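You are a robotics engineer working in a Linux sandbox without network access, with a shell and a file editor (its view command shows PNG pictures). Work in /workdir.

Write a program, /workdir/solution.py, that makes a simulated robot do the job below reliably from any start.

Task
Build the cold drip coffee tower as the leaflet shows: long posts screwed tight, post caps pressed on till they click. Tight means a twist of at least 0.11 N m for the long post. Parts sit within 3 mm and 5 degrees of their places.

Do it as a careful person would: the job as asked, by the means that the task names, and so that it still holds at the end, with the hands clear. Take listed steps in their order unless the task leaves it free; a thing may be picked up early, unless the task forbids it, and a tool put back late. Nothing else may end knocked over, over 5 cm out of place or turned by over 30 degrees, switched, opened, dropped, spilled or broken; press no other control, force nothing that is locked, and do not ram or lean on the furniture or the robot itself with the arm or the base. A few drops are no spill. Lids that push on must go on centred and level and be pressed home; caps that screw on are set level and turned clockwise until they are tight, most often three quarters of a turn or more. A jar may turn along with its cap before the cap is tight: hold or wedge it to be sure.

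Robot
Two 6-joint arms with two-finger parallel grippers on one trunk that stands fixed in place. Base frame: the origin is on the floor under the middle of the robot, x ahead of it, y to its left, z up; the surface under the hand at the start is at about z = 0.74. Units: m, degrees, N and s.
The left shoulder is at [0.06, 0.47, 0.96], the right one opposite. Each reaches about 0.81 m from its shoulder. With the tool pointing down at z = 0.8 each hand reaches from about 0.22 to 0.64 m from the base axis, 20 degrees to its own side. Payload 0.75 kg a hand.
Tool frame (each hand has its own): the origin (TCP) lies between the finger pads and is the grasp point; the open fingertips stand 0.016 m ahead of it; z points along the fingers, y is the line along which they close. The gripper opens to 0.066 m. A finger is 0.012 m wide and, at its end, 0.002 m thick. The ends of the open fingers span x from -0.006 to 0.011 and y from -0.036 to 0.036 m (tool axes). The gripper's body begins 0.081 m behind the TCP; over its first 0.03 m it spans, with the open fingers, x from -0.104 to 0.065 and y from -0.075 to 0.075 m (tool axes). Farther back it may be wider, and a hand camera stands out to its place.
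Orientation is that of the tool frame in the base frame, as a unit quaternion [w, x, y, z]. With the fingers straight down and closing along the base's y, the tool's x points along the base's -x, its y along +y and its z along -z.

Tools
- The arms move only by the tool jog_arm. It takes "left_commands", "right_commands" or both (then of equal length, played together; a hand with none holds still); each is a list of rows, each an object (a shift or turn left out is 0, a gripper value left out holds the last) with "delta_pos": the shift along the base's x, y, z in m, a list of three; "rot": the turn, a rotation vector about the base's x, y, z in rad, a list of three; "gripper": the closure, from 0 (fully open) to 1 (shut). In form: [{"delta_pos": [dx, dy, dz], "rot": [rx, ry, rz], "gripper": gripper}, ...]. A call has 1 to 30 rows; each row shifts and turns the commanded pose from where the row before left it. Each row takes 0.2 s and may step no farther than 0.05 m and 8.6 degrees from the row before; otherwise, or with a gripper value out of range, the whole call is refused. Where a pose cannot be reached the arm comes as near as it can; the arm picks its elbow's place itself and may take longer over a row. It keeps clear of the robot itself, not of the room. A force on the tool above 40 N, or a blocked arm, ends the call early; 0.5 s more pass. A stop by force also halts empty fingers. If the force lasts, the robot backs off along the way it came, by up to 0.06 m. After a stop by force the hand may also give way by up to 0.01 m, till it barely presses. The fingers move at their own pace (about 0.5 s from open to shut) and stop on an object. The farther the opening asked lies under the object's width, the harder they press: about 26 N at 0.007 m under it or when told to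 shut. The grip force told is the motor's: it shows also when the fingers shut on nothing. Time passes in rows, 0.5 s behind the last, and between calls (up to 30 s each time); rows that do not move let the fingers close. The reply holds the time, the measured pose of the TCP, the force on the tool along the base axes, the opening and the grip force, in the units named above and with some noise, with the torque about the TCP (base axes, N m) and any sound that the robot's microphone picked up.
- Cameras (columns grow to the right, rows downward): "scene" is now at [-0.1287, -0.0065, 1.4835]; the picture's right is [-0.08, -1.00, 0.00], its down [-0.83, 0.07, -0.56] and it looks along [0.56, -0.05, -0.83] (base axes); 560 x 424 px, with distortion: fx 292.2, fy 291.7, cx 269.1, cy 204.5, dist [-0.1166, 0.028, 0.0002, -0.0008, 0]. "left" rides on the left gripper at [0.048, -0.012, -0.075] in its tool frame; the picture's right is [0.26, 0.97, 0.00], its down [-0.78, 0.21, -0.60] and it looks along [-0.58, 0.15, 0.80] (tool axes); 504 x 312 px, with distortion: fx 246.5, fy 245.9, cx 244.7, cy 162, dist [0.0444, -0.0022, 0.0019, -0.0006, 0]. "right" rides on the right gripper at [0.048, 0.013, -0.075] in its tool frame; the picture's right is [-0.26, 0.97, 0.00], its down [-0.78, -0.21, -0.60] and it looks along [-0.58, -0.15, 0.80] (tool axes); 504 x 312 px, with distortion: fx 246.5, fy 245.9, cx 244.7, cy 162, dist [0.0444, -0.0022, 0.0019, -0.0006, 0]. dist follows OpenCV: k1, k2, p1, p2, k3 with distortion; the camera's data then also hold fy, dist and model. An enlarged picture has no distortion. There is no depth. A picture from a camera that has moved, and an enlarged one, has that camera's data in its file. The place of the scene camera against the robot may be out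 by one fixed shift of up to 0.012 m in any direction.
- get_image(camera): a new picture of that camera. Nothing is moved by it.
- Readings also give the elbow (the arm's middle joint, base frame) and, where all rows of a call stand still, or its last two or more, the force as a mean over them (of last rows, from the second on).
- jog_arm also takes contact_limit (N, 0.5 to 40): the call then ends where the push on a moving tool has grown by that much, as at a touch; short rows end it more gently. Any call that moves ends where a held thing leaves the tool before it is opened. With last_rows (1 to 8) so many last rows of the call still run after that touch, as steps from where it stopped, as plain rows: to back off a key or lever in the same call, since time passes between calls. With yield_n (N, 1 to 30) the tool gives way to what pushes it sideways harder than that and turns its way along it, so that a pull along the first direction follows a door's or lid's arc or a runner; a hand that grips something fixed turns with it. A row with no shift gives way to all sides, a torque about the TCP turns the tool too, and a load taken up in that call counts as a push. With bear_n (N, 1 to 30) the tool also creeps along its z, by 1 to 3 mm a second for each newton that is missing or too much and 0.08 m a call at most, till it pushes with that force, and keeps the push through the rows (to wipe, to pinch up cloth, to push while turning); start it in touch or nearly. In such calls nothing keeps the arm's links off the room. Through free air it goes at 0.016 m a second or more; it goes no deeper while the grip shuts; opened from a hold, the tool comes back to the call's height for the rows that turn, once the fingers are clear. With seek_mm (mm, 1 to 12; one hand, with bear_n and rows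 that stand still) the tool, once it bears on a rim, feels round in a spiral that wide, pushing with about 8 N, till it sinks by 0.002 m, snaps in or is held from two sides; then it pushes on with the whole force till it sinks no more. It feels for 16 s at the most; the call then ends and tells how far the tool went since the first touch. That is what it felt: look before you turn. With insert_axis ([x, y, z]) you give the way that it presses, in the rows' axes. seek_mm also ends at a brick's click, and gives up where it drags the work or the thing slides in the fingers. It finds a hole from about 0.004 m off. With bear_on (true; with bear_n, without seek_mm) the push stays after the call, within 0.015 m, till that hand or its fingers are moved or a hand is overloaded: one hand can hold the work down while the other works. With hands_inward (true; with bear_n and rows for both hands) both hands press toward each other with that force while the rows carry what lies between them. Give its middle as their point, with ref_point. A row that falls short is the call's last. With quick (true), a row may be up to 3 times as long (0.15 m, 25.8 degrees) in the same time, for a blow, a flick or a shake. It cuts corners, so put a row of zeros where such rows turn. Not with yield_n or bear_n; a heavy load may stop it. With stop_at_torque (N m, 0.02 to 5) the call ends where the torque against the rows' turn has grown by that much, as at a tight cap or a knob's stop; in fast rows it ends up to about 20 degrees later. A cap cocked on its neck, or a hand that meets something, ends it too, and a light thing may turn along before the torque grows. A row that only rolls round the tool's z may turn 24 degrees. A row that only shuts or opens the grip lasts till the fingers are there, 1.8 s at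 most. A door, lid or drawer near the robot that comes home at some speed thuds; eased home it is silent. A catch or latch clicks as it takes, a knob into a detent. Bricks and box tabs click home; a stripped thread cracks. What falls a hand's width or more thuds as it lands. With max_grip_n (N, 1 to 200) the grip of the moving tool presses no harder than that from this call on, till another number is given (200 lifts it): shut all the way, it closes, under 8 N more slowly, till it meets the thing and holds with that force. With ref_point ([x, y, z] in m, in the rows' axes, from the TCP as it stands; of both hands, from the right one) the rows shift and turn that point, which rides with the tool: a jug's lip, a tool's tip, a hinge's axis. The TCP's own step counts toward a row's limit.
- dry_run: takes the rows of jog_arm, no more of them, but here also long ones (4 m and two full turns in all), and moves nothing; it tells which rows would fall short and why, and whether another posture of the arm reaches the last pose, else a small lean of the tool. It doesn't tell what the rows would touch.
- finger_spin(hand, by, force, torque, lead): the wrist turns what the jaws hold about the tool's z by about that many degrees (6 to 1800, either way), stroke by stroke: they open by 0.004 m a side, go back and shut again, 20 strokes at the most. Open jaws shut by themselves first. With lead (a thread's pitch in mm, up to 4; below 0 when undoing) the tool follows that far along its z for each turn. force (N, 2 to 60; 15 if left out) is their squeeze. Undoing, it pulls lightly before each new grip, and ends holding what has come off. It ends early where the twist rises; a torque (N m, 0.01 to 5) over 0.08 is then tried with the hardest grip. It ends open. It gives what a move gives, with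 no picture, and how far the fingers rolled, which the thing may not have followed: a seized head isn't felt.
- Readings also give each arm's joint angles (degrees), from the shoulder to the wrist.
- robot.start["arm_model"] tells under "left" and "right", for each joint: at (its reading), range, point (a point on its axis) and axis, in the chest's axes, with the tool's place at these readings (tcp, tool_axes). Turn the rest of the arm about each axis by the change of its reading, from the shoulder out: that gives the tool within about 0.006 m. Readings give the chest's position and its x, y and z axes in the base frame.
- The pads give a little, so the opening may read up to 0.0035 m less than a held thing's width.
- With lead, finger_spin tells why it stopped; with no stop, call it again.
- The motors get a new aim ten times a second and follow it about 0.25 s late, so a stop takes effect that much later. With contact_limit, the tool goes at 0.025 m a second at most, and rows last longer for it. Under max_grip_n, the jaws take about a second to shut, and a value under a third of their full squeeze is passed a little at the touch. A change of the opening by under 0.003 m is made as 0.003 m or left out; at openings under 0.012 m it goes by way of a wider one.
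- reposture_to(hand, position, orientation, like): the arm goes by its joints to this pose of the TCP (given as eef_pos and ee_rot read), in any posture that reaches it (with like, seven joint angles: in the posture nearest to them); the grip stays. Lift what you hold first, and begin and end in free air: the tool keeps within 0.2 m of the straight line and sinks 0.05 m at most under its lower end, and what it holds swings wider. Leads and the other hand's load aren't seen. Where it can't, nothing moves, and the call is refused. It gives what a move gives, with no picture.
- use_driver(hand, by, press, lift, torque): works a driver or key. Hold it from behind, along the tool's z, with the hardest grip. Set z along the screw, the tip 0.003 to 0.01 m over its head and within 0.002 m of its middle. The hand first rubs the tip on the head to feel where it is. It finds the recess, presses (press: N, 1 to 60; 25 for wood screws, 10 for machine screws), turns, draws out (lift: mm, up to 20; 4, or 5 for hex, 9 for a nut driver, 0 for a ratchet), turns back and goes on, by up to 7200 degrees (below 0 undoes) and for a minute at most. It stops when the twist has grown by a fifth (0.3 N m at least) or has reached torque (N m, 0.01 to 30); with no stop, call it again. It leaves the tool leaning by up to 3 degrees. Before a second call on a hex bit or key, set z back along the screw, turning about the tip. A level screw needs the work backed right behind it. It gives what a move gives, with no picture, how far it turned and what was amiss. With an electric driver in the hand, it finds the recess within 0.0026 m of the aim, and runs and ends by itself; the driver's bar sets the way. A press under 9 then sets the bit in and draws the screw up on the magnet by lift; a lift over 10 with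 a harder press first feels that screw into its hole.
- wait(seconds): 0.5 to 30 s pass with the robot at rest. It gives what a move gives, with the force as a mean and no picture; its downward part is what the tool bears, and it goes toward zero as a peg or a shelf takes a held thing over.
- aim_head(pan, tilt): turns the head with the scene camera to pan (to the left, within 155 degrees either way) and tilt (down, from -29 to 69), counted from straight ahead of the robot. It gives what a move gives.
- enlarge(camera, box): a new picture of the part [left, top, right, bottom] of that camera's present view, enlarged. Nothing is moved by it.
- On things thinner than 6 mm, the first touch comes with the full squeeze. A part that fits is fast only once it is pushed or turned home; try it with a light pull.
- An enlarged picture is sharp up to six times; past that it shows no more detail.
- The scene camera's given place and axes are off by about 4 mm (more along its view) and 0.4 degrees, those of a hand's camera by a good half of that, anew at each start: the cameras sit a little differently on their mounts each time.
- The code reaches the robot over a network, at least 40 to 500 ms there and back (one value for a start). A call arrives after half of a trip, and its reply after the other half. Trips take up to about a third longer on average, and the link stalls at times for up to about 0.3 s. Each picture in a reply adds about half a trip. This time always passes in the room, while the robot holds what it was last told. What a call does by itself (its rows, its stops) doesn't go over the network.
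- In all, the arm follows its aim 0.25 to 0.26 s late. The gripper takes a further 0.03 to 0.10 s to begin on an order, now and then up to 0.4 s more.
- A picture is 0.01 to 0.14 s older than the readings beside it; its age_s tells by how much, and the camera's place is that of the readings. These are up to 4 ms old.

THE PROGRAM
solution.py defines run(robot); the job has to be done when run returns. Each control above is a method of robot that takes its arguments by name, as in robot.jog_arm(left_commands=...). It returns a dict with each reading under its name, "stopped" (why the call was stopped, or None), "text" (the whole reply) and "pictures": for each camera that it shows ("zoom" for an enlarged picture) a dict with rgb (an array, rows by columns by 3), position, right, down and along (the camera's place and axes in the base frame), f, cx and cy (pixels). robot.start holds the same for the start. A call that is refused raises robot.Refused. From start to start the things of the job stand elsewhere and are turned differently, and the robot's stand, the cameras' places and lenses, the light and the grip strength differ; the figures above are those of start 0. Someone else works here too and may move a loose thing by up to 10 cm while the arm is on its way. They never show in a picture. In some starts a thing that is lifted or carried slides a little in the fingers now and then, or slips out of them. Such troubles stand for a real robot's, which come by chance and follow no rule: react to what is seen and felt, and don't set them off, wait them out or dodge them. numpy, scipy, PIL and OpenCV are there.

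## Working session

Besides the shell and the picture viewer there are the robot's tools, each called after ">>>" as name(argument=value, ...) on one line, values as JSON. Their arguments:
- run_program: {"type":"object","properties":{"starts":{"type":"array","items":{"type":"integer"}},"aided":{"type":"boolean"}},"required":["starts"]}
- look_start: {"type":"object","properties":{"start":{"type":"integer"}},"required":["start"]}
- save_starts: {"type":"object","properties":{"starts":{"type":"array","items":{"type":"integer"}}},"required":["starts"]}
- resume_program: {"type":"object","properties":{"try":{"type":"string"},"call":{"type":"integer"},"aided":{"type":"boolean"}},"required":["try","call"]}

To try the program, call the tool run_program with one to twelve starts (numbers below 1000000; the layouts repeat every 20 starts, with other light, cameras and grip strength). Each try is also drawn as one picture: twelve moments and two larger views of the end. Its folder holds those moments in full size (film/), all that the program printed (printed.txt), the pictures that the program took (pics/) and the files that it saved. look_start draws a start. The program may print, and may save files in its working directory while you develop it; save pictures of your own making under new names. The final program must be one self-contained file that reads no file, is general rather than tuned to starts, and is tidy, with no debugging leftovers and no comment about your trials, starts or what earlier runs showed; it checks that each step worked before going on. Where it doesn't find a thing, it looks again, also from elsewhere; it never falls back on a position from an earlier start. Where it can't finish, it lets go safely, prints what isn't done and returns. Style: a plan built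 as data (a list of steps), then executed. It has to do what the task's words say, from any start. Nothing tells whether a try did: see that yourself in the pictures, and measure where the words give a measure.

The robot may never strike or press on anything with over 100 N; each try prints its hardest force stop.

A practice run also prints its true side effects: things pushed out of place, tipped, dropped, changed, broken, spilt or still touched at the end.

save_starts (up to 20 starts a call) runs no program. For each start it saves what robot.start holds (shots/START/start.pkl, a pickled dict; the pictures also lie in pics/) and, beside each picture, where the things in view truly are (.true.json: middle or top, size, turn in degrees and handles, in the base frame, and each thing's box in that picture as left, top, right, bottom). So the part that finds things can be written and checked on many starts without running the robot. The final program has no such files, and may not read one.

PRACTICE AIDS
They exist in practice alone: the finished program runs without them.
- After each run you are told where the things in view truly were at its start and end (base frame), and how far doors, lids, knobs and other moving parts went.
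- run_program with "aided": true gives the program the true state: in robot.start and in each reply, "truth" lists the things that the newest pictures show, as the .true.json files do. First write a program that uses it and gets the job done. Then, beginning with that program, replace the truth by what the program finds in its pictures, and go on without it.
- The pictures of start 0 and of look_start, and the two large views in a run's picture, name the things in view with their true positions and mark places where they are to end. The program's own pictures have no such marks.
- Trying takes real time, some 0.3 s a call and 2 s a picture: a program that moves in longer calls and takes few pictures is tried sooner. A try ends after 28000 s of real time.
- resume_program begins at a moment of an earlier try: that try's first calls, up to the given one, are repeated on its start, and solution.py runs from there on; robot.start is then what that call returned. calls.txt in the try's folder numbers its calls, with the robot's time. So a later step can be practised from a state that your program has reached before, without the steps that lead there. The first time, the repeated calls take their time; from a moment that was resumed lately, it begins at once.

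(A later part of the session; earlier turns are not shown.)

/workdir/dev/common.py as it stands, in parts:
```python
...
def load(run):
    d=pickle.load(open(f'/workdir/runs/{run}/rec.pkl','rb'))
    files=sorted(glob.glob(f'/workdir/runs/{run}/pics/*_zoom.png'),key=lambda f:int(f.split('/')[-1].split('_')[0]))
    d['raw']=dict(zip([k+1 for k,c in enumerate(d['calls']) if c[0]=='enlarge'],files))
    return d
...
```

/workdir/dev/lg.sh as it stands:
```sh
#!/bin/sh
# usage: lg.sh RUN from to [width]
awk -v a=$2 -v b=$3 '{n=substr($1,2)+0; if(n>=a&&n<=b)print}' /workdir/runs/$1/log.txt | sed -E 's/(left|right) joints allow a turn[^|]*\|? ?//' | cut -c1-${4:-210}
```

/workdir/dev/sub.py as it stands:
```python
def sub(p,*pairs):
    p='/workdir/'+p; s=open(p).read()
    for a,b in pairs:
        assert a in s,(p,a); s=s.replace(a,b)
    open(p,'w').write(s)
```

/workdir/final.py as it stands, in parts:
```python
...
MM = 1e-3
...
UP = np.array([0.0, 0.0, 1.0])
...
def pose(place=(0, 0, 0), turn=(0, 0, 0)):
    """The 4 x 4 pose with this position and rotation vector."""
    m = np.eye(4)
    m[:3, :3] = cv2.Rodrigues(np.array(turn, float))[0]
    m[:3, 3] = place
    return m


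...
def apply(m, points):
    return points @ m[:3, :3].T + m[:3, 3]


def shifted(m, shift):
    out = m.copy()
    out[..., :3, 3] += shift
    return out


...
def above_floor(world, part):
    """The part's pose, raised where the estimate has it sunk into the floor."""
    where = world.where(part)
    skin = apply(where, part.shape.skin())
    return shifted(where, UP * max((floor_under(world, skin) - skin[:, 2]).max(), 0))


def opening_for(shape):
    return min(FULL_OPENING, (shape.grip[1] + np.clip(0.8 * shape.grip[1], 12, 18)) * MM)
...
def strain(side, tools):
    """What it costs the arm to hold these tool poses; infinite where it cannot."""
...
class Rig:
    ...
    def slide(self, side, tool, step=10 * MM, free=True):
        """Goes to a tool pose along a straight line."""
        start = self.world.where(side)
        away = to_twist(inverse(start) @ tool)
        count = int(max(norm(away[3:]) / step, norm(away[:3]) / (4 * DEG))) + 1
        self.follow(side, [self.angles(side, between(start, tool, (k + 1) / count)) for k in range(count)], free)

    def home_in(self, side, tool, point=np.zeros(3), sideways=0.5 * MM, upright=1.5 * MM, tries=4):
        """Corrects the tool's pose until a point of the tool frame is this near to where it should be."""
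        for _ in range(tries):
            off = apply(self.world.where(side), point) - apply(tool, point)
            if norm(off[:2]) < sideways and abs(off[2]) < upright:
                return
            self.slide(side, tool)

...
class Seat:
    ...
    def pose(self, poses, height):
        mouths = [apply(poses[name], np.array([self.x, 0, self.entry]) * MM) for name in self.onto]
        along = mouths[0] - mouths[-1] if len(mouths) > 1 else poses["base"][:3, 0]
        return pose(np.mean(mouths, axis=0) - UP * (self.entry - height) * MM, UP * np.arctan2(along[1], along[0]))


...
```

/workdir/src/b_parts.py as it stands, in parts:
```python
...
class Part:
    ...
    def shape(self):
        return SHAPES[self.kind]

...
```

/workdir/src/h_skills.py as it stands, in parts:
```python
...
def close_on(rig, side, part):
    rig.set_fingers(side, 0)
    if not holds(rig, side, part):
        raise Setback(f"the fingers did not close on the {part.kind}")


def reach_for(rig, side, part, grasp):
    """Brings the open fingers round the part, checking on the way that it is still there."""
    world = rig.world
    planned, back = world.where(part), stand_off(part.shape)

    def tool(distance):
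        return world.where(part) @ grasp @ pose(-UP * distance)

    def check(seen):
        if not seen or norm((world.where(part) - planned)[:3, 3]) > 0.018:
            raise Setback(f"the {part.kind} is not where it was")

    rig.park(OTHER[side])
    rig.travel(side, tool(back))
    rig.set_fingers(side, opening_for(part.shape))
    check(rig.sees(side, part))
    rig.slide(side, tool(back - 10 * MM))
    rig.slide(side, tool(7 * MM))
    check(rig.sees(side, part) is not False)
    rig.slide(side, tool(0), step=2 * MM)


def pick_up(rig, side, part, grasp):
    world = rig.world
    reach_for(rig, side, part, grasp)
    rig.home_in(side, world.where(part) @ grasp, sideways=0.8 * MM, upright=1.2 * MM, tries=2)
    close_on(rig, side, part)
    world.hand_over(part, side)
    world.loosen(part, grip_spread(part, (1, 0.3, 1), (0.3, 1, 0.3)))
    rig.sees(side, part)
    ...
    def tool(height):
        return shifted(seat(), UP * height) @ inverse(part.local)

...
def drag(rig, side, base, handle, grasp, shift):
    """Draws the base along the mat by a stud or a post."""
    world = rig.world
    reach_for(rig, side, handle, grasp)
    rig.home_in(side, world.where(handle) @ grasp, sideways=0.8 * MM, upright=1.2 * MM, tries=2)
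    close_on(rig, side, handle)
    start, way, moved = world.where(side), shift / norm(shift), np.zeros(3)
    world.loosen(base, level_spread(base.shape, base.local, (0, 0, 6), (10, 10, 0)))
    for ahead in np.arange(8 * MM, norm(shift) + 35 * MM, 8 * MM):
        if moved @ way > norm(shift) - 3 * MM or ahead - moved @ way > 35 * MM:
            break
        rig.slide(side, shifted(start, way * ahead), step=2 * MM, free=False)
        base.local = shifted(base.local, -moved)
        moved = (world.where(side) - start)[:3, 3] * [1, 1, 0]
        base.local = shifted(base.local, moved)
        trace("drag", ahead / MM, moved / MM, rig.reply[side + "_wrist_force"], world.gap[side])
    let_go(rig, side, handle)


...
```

```bash
cd /workdir; sh dev/lg.sh 026_start112 320 334 230; echo; sh dev/lg.sh 026_start112 758 793 230; sed -n 75,219p src/a_geometry.py
```

```text
[325 546] look scene 1400 mat:0.95/117/0.2 leafle:0.98/48/0.7 base:0.98/196/0.6 shelf:1.00/277/0.7 shelf:0.99/273/1.1 longpo:0.96/85/0.5 longpo:0.94/84/0.3 shortp:0.96/93/0.4 shortp:0.97/98/0.3 waterc:0.88/164/0.9 carafe:0.88/142/
[325 546] SURVEY lost [] tower 3 base [ 451 -114  768] | carafe [376  56 784] | shelf [517 249 756] | filter  [331 229 778] | stem fi [303 151 781] | short p [ 510 -277  798] | short p [ 510 -337  798] | shelf [ 515 -441  758] | c
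[325 546] SEATED? carafe [173.07  68.82 -17.13] 0.4 None
[325 546] LEG carafe right  cost 1.3 grasp lean 10 from [376.  56. 751.] [59. 57. 46.  0. 66. -1.] to [ 451. -114.  768.] [42. 37. 81.  1. 52. -6.]
[326 559]   move right 24 q [59 51 50 -1 70  1] dq [ 0.02 -0.41  1.66  0.19 -0.88  0.06] dp [-2.5 -2.5 -4.8] w ++++-+ F [0 1 5] 
[328 561] look scene 1316 !*carafe:0.28/78/22.7
[329 561] look right 387 !*carafe:0.08/137/0.8 cap:0.93/60/1.8 stemfi:0.90/40/1.1 base:1.00/25/1.0
[329 561] SETBACK put on: carafe the carafe is not where it was
[333 570]   move right 14 q [60 46 46 -1 79  1] dq [ 0.11  0.75 -1.15 -0.09  0.45  0.24] dp [ 0.4  2.2 -1.3] w ---0+0 F [ 1  2 -6] 
[333 570] STEP put on: carafe cpu 62
[334 575]   move right 20 q [  1 -19 100  -2 100   2] dq [ 0.17  0.27 -1.4  -0.11  0.59  0.  ] dp [2.4 0.4 6. ] w --+-++ F [8 1 4] 

[758 1181] look scene 1400 mat:0.91/131/0.1 !leafle:0.94/33/3.9 base:0.99/140/0.3 shelf:0.93/228/0.7 shelf:0.91/133/0.5 shortp:0.95/43/0.2 waterc:0.89/164/0.8 carafe:0.85/62/0.3 filter:0.96/78/0.1 stemfi:1.00/42/0.3 lid:0.81/195/0
[758 1181] SURVEY lost [] tower 11 base [ 451 -114  769] | cap [ 580 -262  756] t135 | water c [ 417 -263  788] | lid [ 303 -219  765]
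[758 1181] SEATED? second cap [ -84.61 -116.88 -198.37] 135.1 None
[758 1181] LEG cap right RELAY cost 24.5 grasp lean 130 from [ 573. -263.  762.] [13. 55. 62. 28. 64. 14.] to [333.  45. 762.] [ 55.  45.  88.  62.  25. -88.]
[759 1196]   move right 15 q [11 50 64 25 68 17] dq [ 0.01 -0.58  1.45 -0.55 -0.87  0.39] dp [-3.  -2.6 -2.4] w ++-+-+ F [-14  -4   3] 
[760 1196] look scene 1581 *cap:0.96/81/0.4
[761 1196] look right 619 *cap:0.80/81/3.2
[762 1199]   move right 2 q [11 51 62 26 68 16] dq [-0.13  0.15 -0.26  0.18  0.39  0.32] dp [-0.  -0.5  0.2] w ++-+-- F [-15  -3   2] 
[763 1201]   move right 4 q [13 54 63 26 64 15] dq [-0.06 -0.36  0.83  0.07 -0.38 -0.25] dp [-1.8 -1.1 -0.5] w ++++-- F [ 1 -1  4] 
[764 1201] look scene 1581 *cap:0.96/81/1.1
[765 1201] look right 617 *cap:0.88/80/0.5
[766 1204]   move right 4 q [13 55 62 26 64 15] dq [-0.04  0.21 -0.72 -0.11  0.35 -0.13] dp [2.1 0.  1.3] w ++-+-+ F [-14  -4   6] 
[767 1205]   move right 1 q [13 55 62 26 64 15] dq [-0.06  0.15 -0.59 -0.06  0.25  0.05] dp [ 2.  -0.1  1.3] w +-++-+ F [18  4 -3] 
[768 1207]   move right 1 q [13 55 63 26 63 15] dq [-0.07 -0.38  0.49  0.13 -0.61 -0.22] dp [ 0.9 -0.5  1.4] w +-++-+ F [20  4 -3] 
[770 1208] look scene 1581 
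[771 1208] look right 617 *cap:0.87/79/1.0
[771 1208] look scene 1581 *cap:0.97/65/0.6
[772 1211]   move right 5 q [13 54 65 26 64 16] dq [ 0.21  0.36  0.88  0.22 -0.11 -0.44] dp [-6.4  1.1 -7.3] w +-+-++ F [16  4 -8] 
[773 1213]   move right 3 q [13 52 62 25 67 18] dq [ 0.24  0.61 -1.37 -0.62  0.6   0.67] dp [2.5 1.5 0.1] w ----++ F [ 4  1 -8] 
[774 1213] look scene 1578 
[775 1213] look right 619 *cap:0.88/80/1.0
[775 1213] look scene 1578 *cap:0.89/65/1.0
[775 1213] picked [ 0.27  0.42  0.31 -0.28  0.47  0.  ] 0.0186 None
[777 1228]   move right 55 q [ 55  41  88  53  29 -78] dq [-0.46 -0.3  -0.06 -1.12  1.04  0.94] dp [ 1.7 -3.2  1.8] w -+++-- F [0 0 4] 
[778 1228] look scene 1619 
[779 1228] look right 619 MOVED *cap:0.83/80/1.0
[779 1228] look scene 1619 *cap:0.88/32/1.1
[780 1231]   move right 6 q [ 54  45  89  67  27 -94] dq [ 0.12 -0.08 -0.07 -1.32  0.12  1.35] dp [-1.2 -0.4 -0.1] w -+++-- F [1 0 4] 
[781 1233]   move right 6 q [ 54  46  89  70  26 -97] dq [ 0.02 -0.23 -0.12 -0.3   0.01  0.44] dp [0.6 1.  2.6] w -+-+-- F [-6 -8  9] 
[785 1239]   move right 6 q [ 52  38  97  69  28 -99] dq [ 0.03  0.43 -0.09  0.45 -0.15 -0.45] dp [-0.1  0.2 -3.2] w --+-+- F [  6  10 -10] 
[786 1239] look scene 1641 *cap:0.80/99/1.9
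[787 1239] look right 621 *cap:0.86/81/2.3
[789 1251]   move right 54 q [ 21   4  16   0 122 -12] dq [ 20.75  23.18 -85.1    1.47  23.08 -13.19] dp [ 32.  113.2 274.2] w --++-+ F [-2 -1 -2] 
[789 1251] SETBACK put on: second cap the right arm was stopped: right hand out of reach, approached as far as the arm can
[793 1256] STEP put on: second cap cpu 136
    sine, cosine = norm(axis), (np.trace(r[:3, :3]) - 1) / 2
    if sine < 1e-6:
        return axis if cosine > 0 else cv2.Rodrigues(r[:3, :3].copy())[0].ravel()
    return axis / sine * np.arctan2(sine, cosine)


def from_twist(twist):
    return pose(twist[3:], twist[:3])


def to_twist(m):
    return np.r_[rotation_vector(m), m[:3, 3]]


def adjoint(m):
    """Carries twists from the frame m into the frame in which m is given."""
    r, (x, y, z) = m[:3, :3], m[:3, 3]
    out = np.zeros((6, 6))
    out[:3, :3] = out[3:, 3:] = r
    out[3:, :3] = np.array([[0, -z, y], [z, 0, -x], [-y, x, 0]]) @ r
    return out


def between(a, b, share):
    turn = rotation_vector(b[:3, :3] @ a[:3, :3].T)
    out = pose(turn=turn * share) @ a
    out[:3, 3] = a[:3, 3] + share * (b[:3, 3] - a[:3, 3])
    return out


def tilt(m):
    return np.arccos(np.clip(m[2, 2], -1, 1))


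def spread(turn, shift):
    """The covariance of a twist from its deviations in degrees and millimetres."""
    return np.diag(np.r_[np.broadcast_to(turn, 3) * DEG, np.broadcast_to(shift, 3) * MM] ** 2)


# ---------------------------------------------------------------- the arms

SHOULDER = {"left": np.array([0.06, 0.47, 0.96]), "right": np.array([0.06, -0.47, 0.96])}
UPPER_ARM, FOREARM, HAND = np.hypot(0.3, 0.05955), 0.3, 0.1997
ELBOW_OFFSET = np.arctan2(0.05955, 0.3)
JOINT_LOW = np.array([-120, -80, 25, -120, 12, -170]) * DEG
JOINT_HIGH = np.array([120, 66, 160, 120, 122, 170]) * DEG
FULL_OPENING = 0.066
PAD_AHEAD = 4 * MM


def forward(side, q):
    """The tool's pose, and the twist that each joint gives it (base frame, one column a joint)."""
    waist = about(2, q[0])
    elbow = SHOULDER[side] + (waist @ about(1, q[1] + ELBOW_OFFSET))[:3, 2] * UPPER_ARM
    forearm = waist @ about(1, q[1] + q[2])
    wrist = elbow + forearm[:3, 2] * FOREARM
    rolled = forearm @ about(2, q[3])
    tool = rolled @ about(1, q[4]) @ about(2, q[5])
    tool[:3, 3] = wrist + tool[:3, 2] * HAND
    axes = np.array([UP, waist[:3, 1], waist[:3, 1], forearm[:3, 2], rolled[:3, 1], tool[:3, 2]])
    pivots = np.array([SHOULDER[side], SHOULDER[side], elbow, wrist, wrist, wrist])
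    return tool, np.vstack([axes.T, np.cross(pivots, axes).T])


def joints_for(side, tools):
    """Joint angles for one tool pose or a stack of them. Out of reach, the elbow comes out straight."""
    r = tools[..., :3, :3]
    d = tools[..., :3, 3] - r[..., 2] * HAND - SHOULDER[side]
    bend = np.arccos(np.clip((norm(d) ** 2 - UPPER_ARM ** 2 - FOREARM ** 2) / (2 * UPPER_ARM * FOREARM), -1, 1))
    waist = np.arctan2(d[..., 1], d[..., 0])
    lift = (np.arctan2(norm(d[..., :2]), d[..., 2])
            - np.arctan2(FOREARM * np.sin(bend), UPPER_ARM + FOREARM * np.cos(bend)))
    cw, sw, cf, sf = np.cos(waist), np.sin(waist), np.cos(lift + bend), np.sin(lift + bend)
    forearm = np.stack([np.stack([cw * cf, sw * cf, -sf], -1), np.stack([-sw, cw, 0 * cw], -1),
                        np.stack([cw * sf, sw * sf, cf], -1)], -2)
    w = forearm @ r
    return np.stack([waist, lift - ELBOW_OFFSET, bend + ELBOW_OFFSET, np.arctan2(w[..., 1, 2], w[..., 0, 2]),
                     np.arccos(np.clip(w[..., 2, 2], -1, 1)), np.arctan2(w[..., 2, 1], -w[..., 2, 0])], -1)


def within_limits(q):
    return np.all((q >= JOINT_LOW) & (q <= JOINT_HIGH), axis=-1)


def tool_at(place, heading=0.0, lean=0.0):
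    """The tool pointing down and leaned so that its fingers point along the heading."""
    return pose(place) @ about(2, heading) @ about(1, np.pi - lean)


def links(side, q):
    """Shoulder, elbow and wrist."""
    tool = forward(side, q)[0]
    elbow = SHOULDER[side] + (about(2, q[0]) @ about(1, q[1] + ELBOW_OFFSET))[:3, 2] * UPPER_ARM
    return np.array([SHOULDER[side], elbow, tool[:3, 3] - tool[:3, 2] * HAND])


class Block:
    """A convex piece of the robot between two sections (z, x from, x to, y from, y to), in millimetres."""

    def __init__(self, *sections, spacing=21):
        ends = MM * np.array([[[x0, y0, z], [x1, y0, z], [x1, y1, z], [x0, y1, z]] for z, x0, x1, y0, y1 in sections])
        corners = ends.reshape(-1, 3)
        self.faces = ConvexHull(corners).equations
        self.middle = corners.mean(axis=0)
        self.size = norm(corners - self.middle).max()
        counts = [int(np.ceil(norm(edge).max() / MM / spacing)) + 1
                  for edge in (ends[:, 1] - ends[:, 0], ends[:, 3] - ends[:, 0], ends[1] - ends[0])]
        u, v, w = [grid.reshape(-1, 1) for grid in np.meshgrid(*[np.linspace(0, 1, n) for n in counts])]
        first, last = [(1 - v) * ((1 - u) * e[0] + u * e[1]) + v * ((1 - u) * e[3] + u * e[2]) for e in ends]
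        self.skin = ((1 - w) * first + w * last)[(u * (1 - u) * v * (1 - v) * w * (1 - w) == 0).ravel()]

    def hides(self, points, eye, grown):
        """Which points this block, grown by so many millimetres, hides from the eye."""
        beyond = points @ self.faces[:, :3].T + self.faces[:, 3] - grown * MM
        rate = (eye - points) @ self.faces[:, :3].T + 1e-12
        enters = np.where(rate < 0, -beyond / rate, 0).max(axis=1)
        leaves = np.where(rate > 0, -beyond / rate, 1).min(axis=1)
        return np.maximum(enters, 0) < np.minimum(leaves, 1)


FINGER_BLOCKS = [Block((16, -6, 6, 0, 3), (-42, -18, 19, 1, 23), spacing=11),
                 Block((-42, -22, 22, 1, 26), (-81, -22, 22, 0, 28), spacing=15)]
BODY_BLOCKS = [Block((-78, -24, 24, -75, 75), (-120, -24, 24, -75, 75)),
               Block((-72, 38, 66, -26, 26), (-100, 38, 66, -26, 26)),
               Block((-88, -106, -50, -26, 26), (-150, -106, -25, -26, 26)),
               Block((-120, -30, 30, -32, 32), (-225, -30, 30, -32, 32))]
LINK_BLOCK = Block((-40, -45, 45, -45, 45), (340, -45, 45, -45, 45))
TRUNK_BLOCK = Block((740, -22, 173, -600, 600), (850, -22, 173, -600, 600))


def finger_blocks(gap):
    """The blocks of both fingers, each with its pose in the tool frame."""
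    return [(block, about(2, angle) @ pose([0, gap / 2, 0])) for block in FINGER_BLOCKS for angle in (0, np.pi)]


def hand_points(gap):
    return np.vstack([apply(where, block.skin) for block, where in finger_blocks(gap)]
                     + [block.skin for block in BODY_BLOCKS])


def frame_along(start, end):
    """A pose at start whose z points to end."""
    z = (end - start) / norm(end - start)
    return pose(start) @ about(2, np.arctan2(z[1], z[0])) @ about(1, np.arccos(np.clip(z[2], -1, 1)))
```

```bash
cd /workdir; python3 - <<'E'
import pickle,glob
s=pickle.load(open(sorted(glob.glob('shots/*/start.pkl'))[0],'rb'))
m=s['arm_model']['right']
for j in (m['joints'] if 'joints' in m else m): print(j if not isinstance(j,dict) else (j['at'],j['range']))
E
grep -h "SETBACK" runs/02[2-6]_*/log.txt | sed -E 's/^\[[0-9 ]+\] SETBACK //' | cut -c1-110 | sort | uniq -c | sort -rn | head -30; cat runs/025_*/printed.txt | cut -c1-100 | sort | uniq -c | sort -rn
```

```text
at
range
point
axis
slides
tcp
tool_axes
      6 put on: filter cup no filter cup is in sight
      2 put on: carafe the carafe is not where it was
      1 put on: upper shelf the shelf is not where it was
      1 put on: upper shelf the cap is not where it was
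      1 put on: stem filter the stem filter is not where it was
      1 put on: stem filter the base is not where it was
      1 put on: stem filter a pose is out of reach of the right arm
      1 put on: second long post the right arm was stopped: right hand out of reach, approached as far as the arm can
      1 put on: second cap the right arm was stopped: right hand out of reach, approached as far as the arm can
      1 put on: second cap the cap is not where it was
      1 put on: lower shelf the right arm was stopped: stopped in row 5 (right hand): the held thing left the tool; th
      1 put on: first long post the right arm was stopped: stopped in row 17 (right hand): the held thing left the too
      1 put on: filter cup the filter cup is not where it was
      1 put on: carafe the right arm was stopped: right hand out of reach, approached as far as the arm can
      1 put on: carafe a pose is out of reach of the right arm
     10 clear the hands: the cap does not come down on the mat
      8 The tower is built.
      6 put on: second cap: the cap does not go into its place
      6 put on: second cap: the cap does not come down on the mat
      2 Not done: put on: second cap; press home: second cap; put on: water cup; put on: lid; inspect: tower
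      1 put on: water cup: the water cup is not where it was
      1 put on: upper shelf: the shelf is not where it was
      1 put on: upper shelf: the left arm was stopped: stopped in row 12 (left hand): the held thing left th
      1 put on: stem filter: the stem filter is not where it was
      1 put on: first long post: the right arm was stopped: stopped in row 9 (right hand): the force on the 
      1 put on: first long post: the fingers did not close on the cap
      1 put on: first long post: the cap is not where it was
      1 put on: carafe: the carafe is not where it was
      1 clear the hands: the right arm was stopped: stopped in row 8 (right hand): the force on the tool pas
      1 clear the hands: the right arm was stopped: stopped in row 7 (right hand): the force on the tool pas
      1 bring near: first long post: the cap is not where it was
```

```bash
cd /workdir; python3 - <<'E'
import pickle,glob
s=pickle.load(open(sorted(glob.glob('shots/*/start.pkl'))[0],'rb'))
print(s['arm_model']['right']['range'])
E
cat > /tmp/e.py <<'E'
exec(open('/workdir/dev/sub.py').read())
sub('src/h_skills.py',
('''    """Brings the open fingers round the part, checking on the way that it is still there."""
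''','''    """Brings the open fingers round the part, checking on the way that it is still there. Gives the tool's goal.

    The hand follows a turn of the part only where the arm can."""
'''),
('''        return world.where(part) @ grasp @ pose(-UP * distance)

    def check''','''        where = world.where(part)
        if strain(side, where @ grasp) == np.inf:
            where = shifted(planned, apply(where - planned, part.shape.middle))
        return where @ grasp @ pose(-UP * distance)

    def check'''),
('''    rig.slide(side, tool(0), step=2 * MM)

''','''    rig.slide(side, tool(0), step=2 * MM)
    return tool(0)


def take_hold(rig, side, part, grasp):
    goal = reach_for(rig, side, part, grasp)
    rig.home_in(side, goal, sideways=0.8 * MM, upright=1.2 * MM, tries=2)
    close_on(rig, side, part)

'''),
('''    reach_for(rig, side, part, grasp)
    rig.home_in(side, world.where(part) @ grasp, sideways=0.8 * MM, upright=1.2 * MM, tries=2)
    close_on(rig, side, part)
    world.hand_over''','''    take_hold(rig, side, part, grasp)
    world.hand_over'''),
('''    reach_for(rig, side, handle, grasp)
    rig.home_in(side, world.where(handle) @ grasp, sideways=0.8 * MM, upright=1.2 * MM, tries=2)
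    close_on(rig, side, handle)
''','''    take_hold(rig, side, handle, grasp)
'''))
E
python3 /tmp/e.py; grep -n "def reach_for" -A62 src/h_skills.py
```

```text
[[-175.0, 175.0], [-104.0, 70.0], [0.0, 0.0], [2.0, 178.0], [-175.0, 175.0], [-105.0, 126.0], [-175.0, 175.0]]
87:def reach_for(rig, side, part, grasp):
88-    """Brings the open fingers round the part, checking on the way that it is still there. Gives the tool's goal.
89-
90-    The hand follows a turn of the part only where the arm can."""
91-    world = rig.world
92-    planned, back = world.where(part), stand_off(part.shape)
93-
94-    def tool(distance):
95-        where = world.where(part)
96-        if strain(side, where @ grasp) == np.inf:
97-            where = shifted(planned, apply(where - planned, part.shape.middle))
98-        return where @ grasp @ pose(-UP * distance)
99-
100-    def check(seen):
101-        if not seen or norm((world.where(part) - planned)[:3, 3]) > 0.018:
102-            raise Setback(f"the {part.kind} is not where it was")
103-
104-    rig.park(OTHER[side])
105-    rig.travel(side, tool(back))
106-    rig.set_fingers(side, opening_for(part.shape))
107-    check(rig.sees(side, part))
108-    rig.slide(side, tool(back - 10 * MM))
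109-    rig.slide(side, tool(7 * MM))
110-    check(rig.sees(side, part) is not False)
111-    rig.slide(side, tool(0), step=2 * MM)
112-    return tool(0)
113-
114-
115-def take_hold(rig, side, part, grasp):
116-    goal = reach_for(rig, side, part, grasp)
117-    rig.home_in(side, goal, sideways=0.8 * MM, upright=1.2 * MM, tries=2)
118-    close_on(rig, side, part)
119-
120-
121-def pick_up(rig, side, part, grasp):
122-    world = rig.world
123-    take_hold(rig, side, part, grasp)
124-    world.hand_over(part, side)
125-    world.loosen(part, grip_spread(part, (1, 0.3, 1), (0.3, 1, 0.3)))
126-    rig.sees(side, part)
127-    hand = world.where(side)
128-    rig.slide(side, shifted(hand, UP * 14 * MM), step=3 * MM)
129-    rig.slide(side, shifted(hand, UP * LIFT))
130-    check_hold(rig, side, part)
131-
132-
133-def check_hold(rig, side, part, supports=()):
134-    """Makes sure that the part is still in the hand, and finds how it sits there."""
135-    if not holds(rig, side, part):
136-        raise Setback(f"the {part.kind} has slipped out")
137-    if not rig.sees(side, part, supports):
138-        rig.world.loosen(part, grip_spread(part, (2.5, 10, 2.5), (4, 1, 6)))
139-        if not rig.sees(side, part, supports):
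140-            raise Setback(f"the {part.kind} does not show in the hand")
141-
142-
143-def wiggle(rig, side, tool, radius):
144-    """Pushes the held part gently down and feels around a tool pose in a spiral, by the waist and the wrist."""
145-    q = rig.angles(side, tool)
146-    moves = levers(side, q, rig.world.held_by(side).local[:3, 3])
147-    q = q + moves @ (-UP * GENTLE_PUSH) / STIFFNESS
148-    path = []
149-    for k in range(1, 25):
```

```bash
cd /workdir; python3 dev/final.py && cp final.py solution.py; md5sum solution.py; wc -l solution.py; grep -c trace solution.py; python3 -c "import ast,sys; ast.parse(open('solution.py').read())"; rm -rf src_bak_027; cp -r src src_bak_027
```

```text
2364 lines
unused ['_', '__init__', '__post_init__', '__str__', 'run']
undefined []
attrs only stored []
e5409f98b22ee4df5b4b98d08915ff7a  solution.py
2363 solution.py
2
```

>>> run_program(starts=[130,131,132,133,134,135,136,137,138,139])

```text
start 130: the program ran to its end; ended at 1195 s after 862 calls; force stops 0; side effects: none; picture: runs/027_start130/film.png
truly, at the start (base frame, m): drip tower base middle [0.52, -0.179, 0.765], turned -68.0 degrees; small carafe middle [0.35, 0.048, 0.781], turned -85.0 degrees; short post middle [0.565, -0.34, 0.794], turned -88.0 degrees; tower shelf middle [0.541, 0.19, 0.754], turned 104.0 degrees; short post middle [0.567, -0.4, 0.794], turned -88.0 degrees; tower shelf middle [0.531, -0.547, 0.753], turned -180.0 degrees; filter cup middle [0.492, 0.048, 0.776], turned -11.0 degrees; stem filter middle [0.337, -0.092, 0.779], turned -166.0 degrees; water cup middle [0.395, -0.38, 0.784], turned 42.0 degrees; wooden lid middle [0.502, -0.412, 0.762], turned -160.0 degrees; long post middle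 [0.551, 0.0, 0.806], turned -88.0 degrees; post cap middle [0.335, -0.248, 0.757], turned 121.0 degrees; long post middle [0.549, 0.06, 0.806], turned -88.0 degrees; post cap middle [0.389, -0.296, 0.757], turned 121.0 degrees; grey drying mat middle [0.463, -0.174, 0.749], turned -88.0 degrees; coffee tower leaflet middle [0.748, -0.172, 0.873], turned -87.0 degrees
truly, at the end (base frame, m): drip tower base middle [0.513, -0.183, 0.765], turned -69.0 degrees; small carafe middle [0.513, -0.182, 0.798], turned -82.0 degrees; short post middle [0.488, -0.117, 0.918], turned -110.0 degrees; tower shelf middle [0.514, -0.182, 0.948], turned 111.0 degrees; short post middle [0.538, -0.248, 0.918], turned -111.0 degrees; tower shelf middle [0.513, -0.182, 0.866], turned -69.0 degrees; filter cup middle [0.513, -0.182, 0.88], turned -21.0 degrees; stem filter middle [0.513, -0.182, 0.887], turned 169.0 degrees; water cup middle [0.514, -0.182, 0.97], turned 93.0 degrees; wooden lid middle [0.513, -0.181, 1.013], turned -123.0 degrees; long post middle [0.538, -0.248, 0.829], turned 171.0 degrees; post cap middle [0.538, -0.248, 0.964], turned 81.0 degrees; long post middle [0.488, -0.117, 0.829], turned -125.0 degrees; post cap middle [0.488, -0.117, 0.964], turned -174.0 degrees
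The tower is built.

start 131: the program ran to its end; ended at 1195 s after 900 calls; force stops 0; side effects: none; picture: runs/027_start131/film.png
truly, at the start (base frame, m): drip tower base middle [0.462, -0.054, 0.765], turned -90.0 degrees; small carafe middle [0.33, 0.067, 0.781], turned 21.0 degrees; short post middle [0.511, -0.225, 0.794], turned -90.0 degrees; tower shelf middle [0.454, 0.294, 0.754], turned 131.0 degrees; short post middle [0.511, -0.285, 0.794], turned -90.0 degrees; tower shelf middle [0.42, -0.417, 0.754], turned 9.0 degrees; filter cup middle [0.419, 0.159, 0.776], turned 14.0 degrees; stem filter middle [0.343, 0.16, 0.779], turned -148.0 degrees; water cup middle [0.306, -0.182, 0.784], turned -16.0 degrees; wooden lid middle [0.331, -0.333, 0.762], turned 173.0 degrees; long post middle [0.513, 0.115, 0.806], turned -90.0 degrees; post cap middle [0.295, -0.062, 0.757], turned 44.0 degrees; long post middle [0.513, 0.175, 0.806], turned -90.0 degrees; post cap middle [0.378, -0.11, 0.757], turned -144.0 degrees; grey drying mat middle [0.417, -0.054, 0.749], turned -90.0 degrees; coffee tower leaflet middle [0.701, -0.031, 0.873], turned -89.0 degrees
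truly, at the end (base frame, m): drip tower base middle [0.435, -0.03, 0.765], turned -85.0 degrees; small carafe middle [0.435, -0.029, 0.798], turned 11.0 degrees; short post middle [0.429, 0.04, 0.918], turned -26.0 degrees; tower shelf middle [0.434, -0.029, 0.948], turned -85.0 degrees; short post middle [0.441, -0.099, 0.918], turned -74.0 degrees; tower shelf middle [0.434, -0.029, 0.866], turned 95.0 degrees; filter cup middle [0.434, -0.03, 0.88], turned 18.0 degrees; stem filter middle [0.434, -0.031, 0.887], turned -112.0 degrees; water cup middle [0.434, -0.029, 0.97], turned -62.0 degrees; wooden lid middle [0.433, -0.029, 1.013], turned 133.0 degrees; long post middle [0.44, -0.099, 0.829], turned -31.0 degrees; post cap middle [0.429, 0.04, 0.964], turned 48.0 degrees; long post middle [0.429, 0.04, 0.829], turned -116.0 degrees; post cap middle [0.441, -0.099, 0.964], turned -93.0 degrees
The tower is built.

start 132: the program ran to its end; ended at 1242 s after 1020 calls; force stops 0; side effects: none; picture: runs/027_start132/film.png
truly, at the start (base frame, m): drip tower base middle [0.459, -0.106, 0.765], turned -91.0 degrees; small carafe middle [0.372, 0.055, 0.781], turned 149.0 degrees; short post middle [0.507, -0.277, 0.794], turned -91.0 degrees; tower shelf middle [0.512, 0.248, 0.754], turned 167.0 degrees; short post middle [0.506, -0.337, 0.794], turned -91.0 degrees; tower shelf middle [0.511, -0.441, 0.754], turned -17.0 degrees; filter cup middle [0.327, 0.227, 0.776], turned -66.0 degrees; stem filter middle [0.299, 0.15, 0.779], turned -91.0 degrees; water cup middle [0.413, -0.264, 0.784], turned 120.0 degrees; wooden lid middle [0.3, -0.219, 0.762], turned -110.0 degrees; long post middle [0.511, 0.063, 0.806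], turned -91.0 degrees; post cap middle [0.465, 0.162, 0.757], turned -122.0 degrees; long post middle [0.512, 0.123, 0.806], turned -91.0 degrees; post cap middle [0.576, -0.263, 0.751], turned -72.0 degrees; grey drying mat middle [0.414, -0.106, 0.749], turned -91.0 degrees; coffee tower leaflet middle [0.693, -0.084, 0.873], turned -93.0 degrees
truly, at the end (base frame, m): drip tower base middle [0.448, -0.111, 0.765], turned -85.0 degrees; small carafe middle [0.448, -0.111, 0.798], turned 139.0 degrees; short post middle [0.454, -0.181, 0.918], turned -115.0 degrees; tower shelf middle [0.448, -0.111, 0.948], turned 95.0 degrees; short post middle [0.442, -0.042, 0.918], turned -71.0 degrees; tower shelf middle [0.448, -0.111, 0.866], turned 95.0 degrees; filter cup middle [0.447, -0.112, 0.88], turned 11.0 degrees; stem filter middle [0.446, -0.113, 0.887], turned 128.0 degrees; water cup middle [0.447, -0.112, 0.97], turned 155.0 degrees; wooden lid middle [0.446, -0.111, 1.013], turned -179.0 degrees; long post middle [0.454, -0.181, 0.829], turned 4.0 degrees; post cap middle [0.442, -0.042, 0.964], turned 167.0 degrees; long post middle [0.442, -0.042, 0.829], turned -130.0 degrees; post cap middle [0.454, -0.181, 0.964], turned -58.0 degrees
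put on: second cap: the right arm was stopped: right hand out of reach, approached as far as the arm can
The tower is built.

start 133: the program ran to its end; ended at 1376 s after 917 calls; force stops 0; side effects: none; picture: runs/027_start133/film.png
truly, at the start (base frame, m): drip tower base middle [0.459, -0.155, 0.765], turned -88.0 degrees; small carafe middle [0.293, 0.018, 0.781], turned 23.0 degrees; short post middle [0.516, -0.323, 0.794], turned -88.0 degrees; tower shelf middle [0.387, 0.223, 0.753], turned 162.0 degrees; short post middle [0.518, -0.383, 0.794], turned -88.0 degrees; tower shelf middle [0.522, -0.5, 0.754], turned -106.0 degrees; filter cup middle [0.422, 0.046, 0.776], turned -145.0 degrees; stem filter middle [0.518, 0.151, 0.779], turned 96.0 degrees; water cup middle [0.388, -0.322, 0.784], turned 3.0 degrees; wooden lid middle [0.351, -0.101, 0.762], turned -23.0 degrees; long post middle [0.503, 0.017, 0.806], turned -88.0 degrees; post cap middle [0.296, -0.245, 0.757], turned 17.0 degrees; long post middle [0.5, 0.077, 0.806], turned -88.0 degrees; post cap middle [0.389, -0.387, 0.757], turned 107.0 degrees; grey drying mat middle [0.414, -0.157, 0.749], turned -88.0 degrees; coffee tower leaflet middle [0.699, -0.096, 0.873], turned -93.0 degrees
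truly, at the end (base frame, m): drip tower base middle [0.448, -0.161, 0.765], turned -86.0 degrees; small carafe middle [0.449, -0.161, 0.798], turned 11.0 degrees; short post middle [0.454, -0.231, 0.918], turned -40.0 degrees; tower shelf middle [0.448, -0.16, 0.948], turned 94.0 degrees; short post middle [0.443, -0.091, 0.918], turned -84.0 degrees; tower shelf middle [0.449, -0.161, 0.866], turned -86.0 degrees; filter cup middle [0.448, -0.162, 0.88], turned -109.0 degrees; stem filter middle [0.449, -0.163, 0.887], turned 41.0 degrees; water cup middle [0.448, -0.16, 0.97], turned 22.0 degrees; wooden lid middle [0.448, -0.16, 1.013], turned 161.0 degrees; long post middle [0.443, -0.091, 0.829], turned -84.0 degrees; post cap middle [0.443, -0.091, 0.964], turned 6.0 degrees; long post middle [0.453, -0.231, 0.829], turned 22.0 degrees; post cap middle [0.454, -0.231, 0.964], turned 53.0 degrees
The tower is built.

start 134: the program ran to its end; ended at 1162 s after 854 calls; force stops 0; side effects: none; picture: runs/027_start134/film.png
truly, at the start (base frame, m): drip tower base middle [0.422, -0.142, 0.765], turned -91.0 degrees; small carafe middle [0.291, -0.063, 0.781], turned -1.0 degrees; short post middle [0.469, -0.313, 0.794], turned -91.0 degrees; tower shelf middle [0.394, 0.241, 0.752], turned 12.0 degrees; short post middle [0.468, -0.373, 0.794], turned -91.0 degrees; tower shelf middle [0.396, -0.519, 0.753], turned -162.0 degrees; filter cup middle [0.403, 0.033, 0.776], turned -108.0 degrees; stem filter middle [0.274, 0.051, 0.779], turned 50.0 degrees; water cup middle [0.375, -0.391, 0.784], turned -9.0 degrees; wooden lid middle [0.294, -0.388, 0.762], turned -31.0 degrees; long post middle [0.475, 0.027, 0.806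], turned -91.0 degrees; post cap middle [0.279, -0.233, 0.757], turned -107.0 degrees; long post middle [0.477, 0.087, 0.806], turned -91.0 degrees; post cap middle [0.334, -0.25, 0.757], turned 144.0 degrees; grey drying mat middle [0.378, -0.141, 0.749], turned -91.0 degrees; coffee tower leaflet middle [0.648, -0.191, 0.873], turned -93.0 degrees
truly, at the end (base frame, m): drip tower base middle [0.41, -0.151, 0.765], turned -92.0 degrees; small carafe middle [0.409, -0.152, 0.798], turned -16.0 degrees; short post middle [0.408, -0.221, 0.918], turned -49.0 degrees; tower shelf middle [0.41, -0.151, 0.948], turned -92.0 degrees; short post middle [0.412, -0.081, 0.918], turned -94.0 degrees; tower shelf middle [0.41, -0.152, 0.866], turned -92.0 degrees; filter cup middle [0.409, -0.153, 0.88], turned -66.0 degrees; stem filter middle [0.409, -0.153, 0.887], turned 32.0 degrees; water cup middle [0.409, -0.151, 0.97], turned 19.0 degrees; wooden lid middle [0.41, -0.152, 1.013], turned 12.0 degrees; long post middle [0.412, -0.081, 0.829], turned -109.0 degrees; post cap middle [0.412, -0.081, 0.964], turned -168.0 degrees; long post middle [0.408, -0.221, 0.829], turned 11.0 degrees; post cap middle [0.408, -0.221, 0.964], turned 172.0 degrees
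The tower is built.

start 135: the program ran to its end; ended at 1165 s after 865 calls; force stops 0; side effects: none; picture: runs/027_start135/film.png
truly, at the start (base frame, m): drip tower base middle [0.422, -0.043, 0.765], turned -89.0 degrees; small carafe middle [0.268, 0.085, 0.781], turned 141.0 degrees; short post middle [0.475, -0.212, 0.794], turned -89.0 degrees; tower shelf middle [0.365, 0.335, 0.753], turned 89.0 degrees; short post middle [0.476, -0.272, 0.794], turned -89.0 degrees; tower shelf middle [0.449, -0.418, 0.753], turned -179.0 degrees; filter cup middle [0.565, 0.283, 0.765], turned -87.0 degrees; stem filter middle [0.41, 0.128, 0.779], turned 82.0 degrees; water cup middle [0.281, -0.22, 0.784], turned -77.0 degrees; wooden lid middle [0.394, -0.287, 0.762], turned -107.0 degrees; long post middle [0.469, 0.128, 0.806], turned -89.0 degrees; post cap middle [0.428, -0.203, 0.757], turned 37.0 degrees; long post middle [0.468, 0.188, 0.806], turned -89.0 degrees; post cap middle [0.321, -0.366, 0.757], turned 1.0 degrees; grey drying mat middle [0.377, -0.044, 0.749], turned -89.0 degrees; coffee tower leaflet middle [0.643, -0.015, 0.873], turned -90.0 degrees
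truly, at the end (base frame, m): drip tower base middle [0.415, -0.038, 0.765], turned -88.0 degrees; small carafe middle [0.414, -0.037, 0.798], turned 83.0 degrees; short post middle [0.417, -0.107, 0.918], turned -72.0 degrees; tower shelf middle [0.414, -0.037, 0.866], turned -88.0 degrees; short post middle [0.412, 0.032, 0.918], turned -86.0 degrees; tower shelf middle [0.414, -0.037, 0.948], turned -88.0 degrees; filter cup middle [0.413, -0.037, 0.88], turned -56.0 degrees; stem filter middle [0.413, -0.037, 0.887], turned 88.0 degrees; water cup middle [0.414, -0.037, 0.97], turned -135.0 degrees; wooden lid middle [0.414, -0.037, 1.013], turned -31.0 degrees; long post middle [0.417, -0.108, 0.829], turned 26.0 degrees; post cap middle [0.412, 0.032, 0.964], turned -7.0 degrees; long post middle [0.412, 0.032, 0.829], turned -101.0 degrees; post cap middle [0.417, -0.107, 0.964], turned 64.0 degrees
The tower is built.

start 136: the program ran to its end; ended at 1242 s after 899 calls; force stops 0; side effects: none; picture: runs/027_start136/film.png
truly, at the start (base frame, m): drip tower base middle [0.42, -0.044, 0.765], turned -91.0 degrees; small carafe middle [0.366, 0.139, 0.781], turned 128.0 degrees; short post middle [0.468, -0.215, 0.794], turned -91.0 degrees; tower shelf middle [0.403, 0.328, 0.754], turned 27.0 degrees; short post middle [0.467, -0.275, 0.794], turned -91.0 degrees; tower shelf middle [0.516, -0.357, 0.753], turned -3.0 degrees; filter cup middle [0.262, 0.313, 0.776], turned 172.0 degrees; stem filter middle [0.319, 0.054, 0.779], turned 162.0 degrees; water cup middle [0.26, -0.115, 0.784], turned -129.0 degrees; wooden lid middle [0.262, -0.256, 0.762], turned 28.0 degrees; long post middle [0.472, 0.125, 0.806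], turned -91.0 degrees; post cap middle [0.536, -0.087, 0.751], turned -172.0 degrees; long post middle [0.473, 0.185, 0.806], turned -91.0 degrees; post cap middle [0.501, -0.272, 0.757], turned 92.0 degrees; grey drying mat middle [0.375, -0.044, 0.749], turned -91.0 degrees; coffee tower leaflet middle [0.644, -0.058, 0.873], turned -90.0 degrees
truly, at the end (base frame, m): drip tower base middle [0.414, -0.048, 0.765], turned -94.0 degrees; small carafe middle [0.414, -0.049, 0.798], turned 125.0 degrees; short post middle [0.41, -0.118, 0.918], turned -109.0 degrees; tower shelf middle [0.414, -0.047, 0.948], turned 87.0 degrees; short post middle [0.419, 0.022, 0.918], turned -94.0 degrees; tower shelf middle [0.414, -0.047, 0.866], turned 87.0 degrees; filter cup middle [0.414, -0.046, 0.88], turned -55.0 degrees; water cup middle [0.414, -0.046, 0.97], turned 178.0 degrees; wooden lid middle [0.413, -0.046, 1.013], turned -51.0 degrees; long post middle [0.41, -0.118, 0.829], turned -4.0 degrees; post cap middle [0.41, -0.118, 0.964], turned 97.0 degrees; long post middle [0.418, 0.022, 0.829], turned -109.0 degrees; post cap middle [0.419, 0.022, 0.964], turned 163.0 degrees
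The tower is built.

start 137: the program ran to its end; ended at 1092 s after 896 calls; force stops 0; side effects: none; picture: runs/027_start137/film.png
truly, at the start (base frame, m): drip tower base middle [0.468, -0.064, 0.765], turned -90.0 degrees; small carafe middle [0.325, -0.135, 0.781], turned -47.0 degrees; short post middle [0.518, -0.234, 0.794], turned -90.0 degrees; tower shelf middle [0.492, 0.274, 0.754], turned -1.0 degrees; short post middle [0.517, -0.294, 0.794], turned -90.0 degrees; tower shelf middle [0.537, -0.41, 0.754], turned 85.0 degrees; filter cup middle [0.443, 0.188, 0.776], turned -57.0 degrees; stem filter middle [0.321, 0.197, 0.779], turned 16.0 degrees; water cup middle [0.415, -0.233, 0.784], turned 23.0 degrees; wooden lid middle [0.356, -0.325, 0.762], turned -6.0 degrees; long post middle [0.519, 0.106, 0.806], turned -90.0 degrees; post cap middle [0.433, 0.1, 0.757], turned -22.0 degrees; long post middle [0.519, 0.166, 0.806], turned -90.0 degrees; post cap middle [0.431, -0.401, 0.757], turned 169.0 degrees; grey drying mat middle [0.423, -0.064, 0.749], turned -90.0 degrees; coffee tower leaflet middle [0.69, -0.011, 0.873], turned -94.0 degrees
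truly, at the end (base frame, m): drip tower base middle [0.435, -0.043, 0.765], turned -80.0 degrees; small carafe middle [0.436, -0.042, 0.798], turned -52.0 degrees; short post middle [0.424, 0.027, 0.918], turned -34.0 degrees; tower shelf middle [0.435, -0.042, 0.948], turned 99.0 degrees; short post middle [0.447, -0.111, 0.918], turned -65.0 degrees; tower shelf middle [0.435, -0.043, 0.866], turned 99.0 degrees; filter cup middle [0.435, -0.043, 0.88], turned -118.0 degrees; water cup middle [0.434, -0.043, 0.97], turned 3.0 degrees; wooden lid middle [0.434, -0.044, 1.013], turned -45.0 degrees; long post middle [0.447, -0.112, 0.829], turned -23.0 degrees; post cap middle [0.424, 0.027, 0.964], turned -56.0 degrees; long post middle [0.424, 0.026, 0.829], turned -110.0 degrees; post cap middle [0.447, -0.111, 0.964], turned -139.0 degrees
The tower is built.

start 138: the program ran to its end; ended at 1131 s after 892 calls; force stops 0; side effects: none; picture: runs/027_start138/film.png
truly, at the start (base frame, m): drip tower base middle [0.37, -0.09, 0.765], turned -90.0 degrees; small carafe middle [0.248, 0.034, 0.781], turned -86.0 degrees; short post middle [0.42, -0.26, 0.794], turned -90.0 degrees; tower shelf middle [0.301, 0.29, 0.753], turned -38.0 degrees; short post middle [0.42, -0.32, 0.794], turned -90.0 degrees; tower shelf middle [0.422, -0.453, 0.754], turned 173.0 degrees; filter cup middle [0.342, 0.154, 0.776], turned 59.0 degrees; stem filter middle [0.442, 0.255, 0.779], turned 92.0 degrees; water cup middle [0.219, -0.197, 0.784], turned -95.0 degrees; wooden lid middle [0.298, -0.337, 0.762], turned -177.0 degrees; long post middle [0.42, 0.08, 0.806], turned -90.0 degrees; post cap middle [0.46, -0.171, 0.757], turned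 -82.0 degrees; long post middle [0.42, 0.14, 0.806], turned -90.0 degrees; post cap middle [0.368, -0.288, 0.757], turned -57.0 degrees; grey drying mat middle [0.325, -0.09, 0.749], turned -90.0 degrees; coffee tower leaflet middle [0.597, -0.02, 0.873], turned -91.0 degrees
truly, at the end (base frame, m): drip tower base middle [0.365, -0.094, 0.765], turned -91.0 degrees; small carafe middle [0.365, -0.093, 0.798], turned -48.0 degrees; short post middle [0.365, -0.164, 0.918], turned -106.0 degrees; tower shelf middle [0.366, -0.094, 0.948], turned 89.0 degrees; short post middle [0.366, -0.024, 0.918], turned -77.0 degrees; tower shelf middle [0.366, -0.093, 0.866], turned -91.0 degrees; filter cup middle [0.365, -0.094, 0.88], turned 69.0 degrees; stem filter middle [0.365, -0.094, 0.887], turned -64.0 degrees; water cup middle [0.367, -0.093, 0.97], turned -115.0 degrees; wooden lid middle [0.367, -0.094, 1.013], turned -58.0 degrees; long post middle [0.365, -0.164, 0.829], turned -135.0 degrees; post cap middle [0.365, -0.164, 0.964], turned 5.0 degrees; long post middle [0.366, -0.024, 0.829], turned -114.0 degrees; post cap middle [0.366, -0.024, 0.964], turned 2.0 degrees
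put on: upper shelf: the left arm was stopped: stopped in row 20 (left hand): the held thing left the tool; the commanded pose is now the measured one
put on: upper shelf: the right arm was stopped: stopped in row 4 (right hand): the held thing left the tool; the commanded pose is now the measured one
put on: lid: the lid is not where it was
The tower is built.

start 139: the program ran to its end; ended at 1060 s after 843 calls; force stops 0; side effects: none; picture: runs/027_start139/film.png
truly, at the start (base frame, m): drip tower base middle [0.375, 0.036, 0.765], turned -179.0 degrees; small carafe middle [0.309, 0.18, 0.781], turned -47.0 degrees; short post middle [0.501, -0.17, 0.794], turned -91.0 degrees; tower shelf middle [0.463, 0.359, 0.754], turned 21.0 degrees; short post middle [0.5, -0.23, 0.794], turned -91.0 degrees; tower shelf middle [0.376, -0.259, 0.754], turned 163.0 degrees; filter cup middle [0.411, 0.242, 0.776], turned -91.0 degrees; stem filter middle [0.323, 0.295, 0.779], turned -91.0 degrees; water cup middle [0.403, -0.167, 0.784], turned 99.0 degrees; wooden lid middle [0.532, -0.331, 0.762], turned 94.0 degrees; long post middle [0.509, 0.17, 0.806], turned -91.0 degrees; post cap middle [0.472, 0.2, 0.757], turned 139.0 degrees; long post middle [0.51, 0.23, 0.806], turned -91.0 degrees; post cap middle [0.312, -0.096, 0.757], turned 66.0 degrees; grey drying mat middle [0.41, 0.002, 0.749], turned -91.0 degrees; coffee tower leaflet middle [0.697, -0.017, 0.873], turned -89.0 degrees
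truly, at the end (base frame, m): drip tower base middle [0.369, 0.04, 0.765], turned -178.0 degrees; small carafe middle [0.368, 0.041, 0.798], turned -43.0 degrees; short post middle [0.299, 0.038, 0.918], turned -59.0 degrees; tower shelf middle [0.37, 0.04, 0.866], turned 2.0 degrees; tower shelf middle [0.369, 0.041, 0.948], turned 3.0 degrees; filter cup middle [0.37, 0.041, 0.88], turned -59.0 degrees; stem filter middle [0.371, 0.042, 0.887], turned -104.0 degrees; water cup middle [0.368, 0.041, 0.97], turned 72.0 degrees; wooden lid middle [0.368, 0.042, 1.013], turned 97.0 degrees; long post middle [0.299, 0.037, 0.829], turned -133.0 degrees; post cap middle [0.439, 0.043, 0.964], turned 75.0 degrees; long post middle [0.439, 0.043, 0.829], turned -103.0 degrees; post cap middle [0.299, 0.038, 0.964], turned 67.0 degrees
The tower is built.
```

```bash
cd /workdir; md5sum solution.py final.py runs/027_start130/solution.py; grep -n "trace" solution.py; ls runs/027_start136/film
```

```text
e5409f98b22ee4df5b4b98d08915ff7a  solution.py
e5409f98b22ee4df5b4b98d08915ff7a  final.py
e5409f98b22ee4df5b4b98d08915ff7a  runs/027_start130/solution.py
75:    sine, cosine = norm(axis), (np.trace(r[:3, :3]) - 1) / 2
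1829:    """Takes the push off the arm, all but a trace, so that it stays where it is when the fingers open."""
00_0s.png
01_67s.png
02_94s.png
03_158s.png
04_224s.png
05_287s.png
06_399s.png
07_506s.png
08_703s.png
09_966s.png
10_1079s.png
11_1242s.png
```

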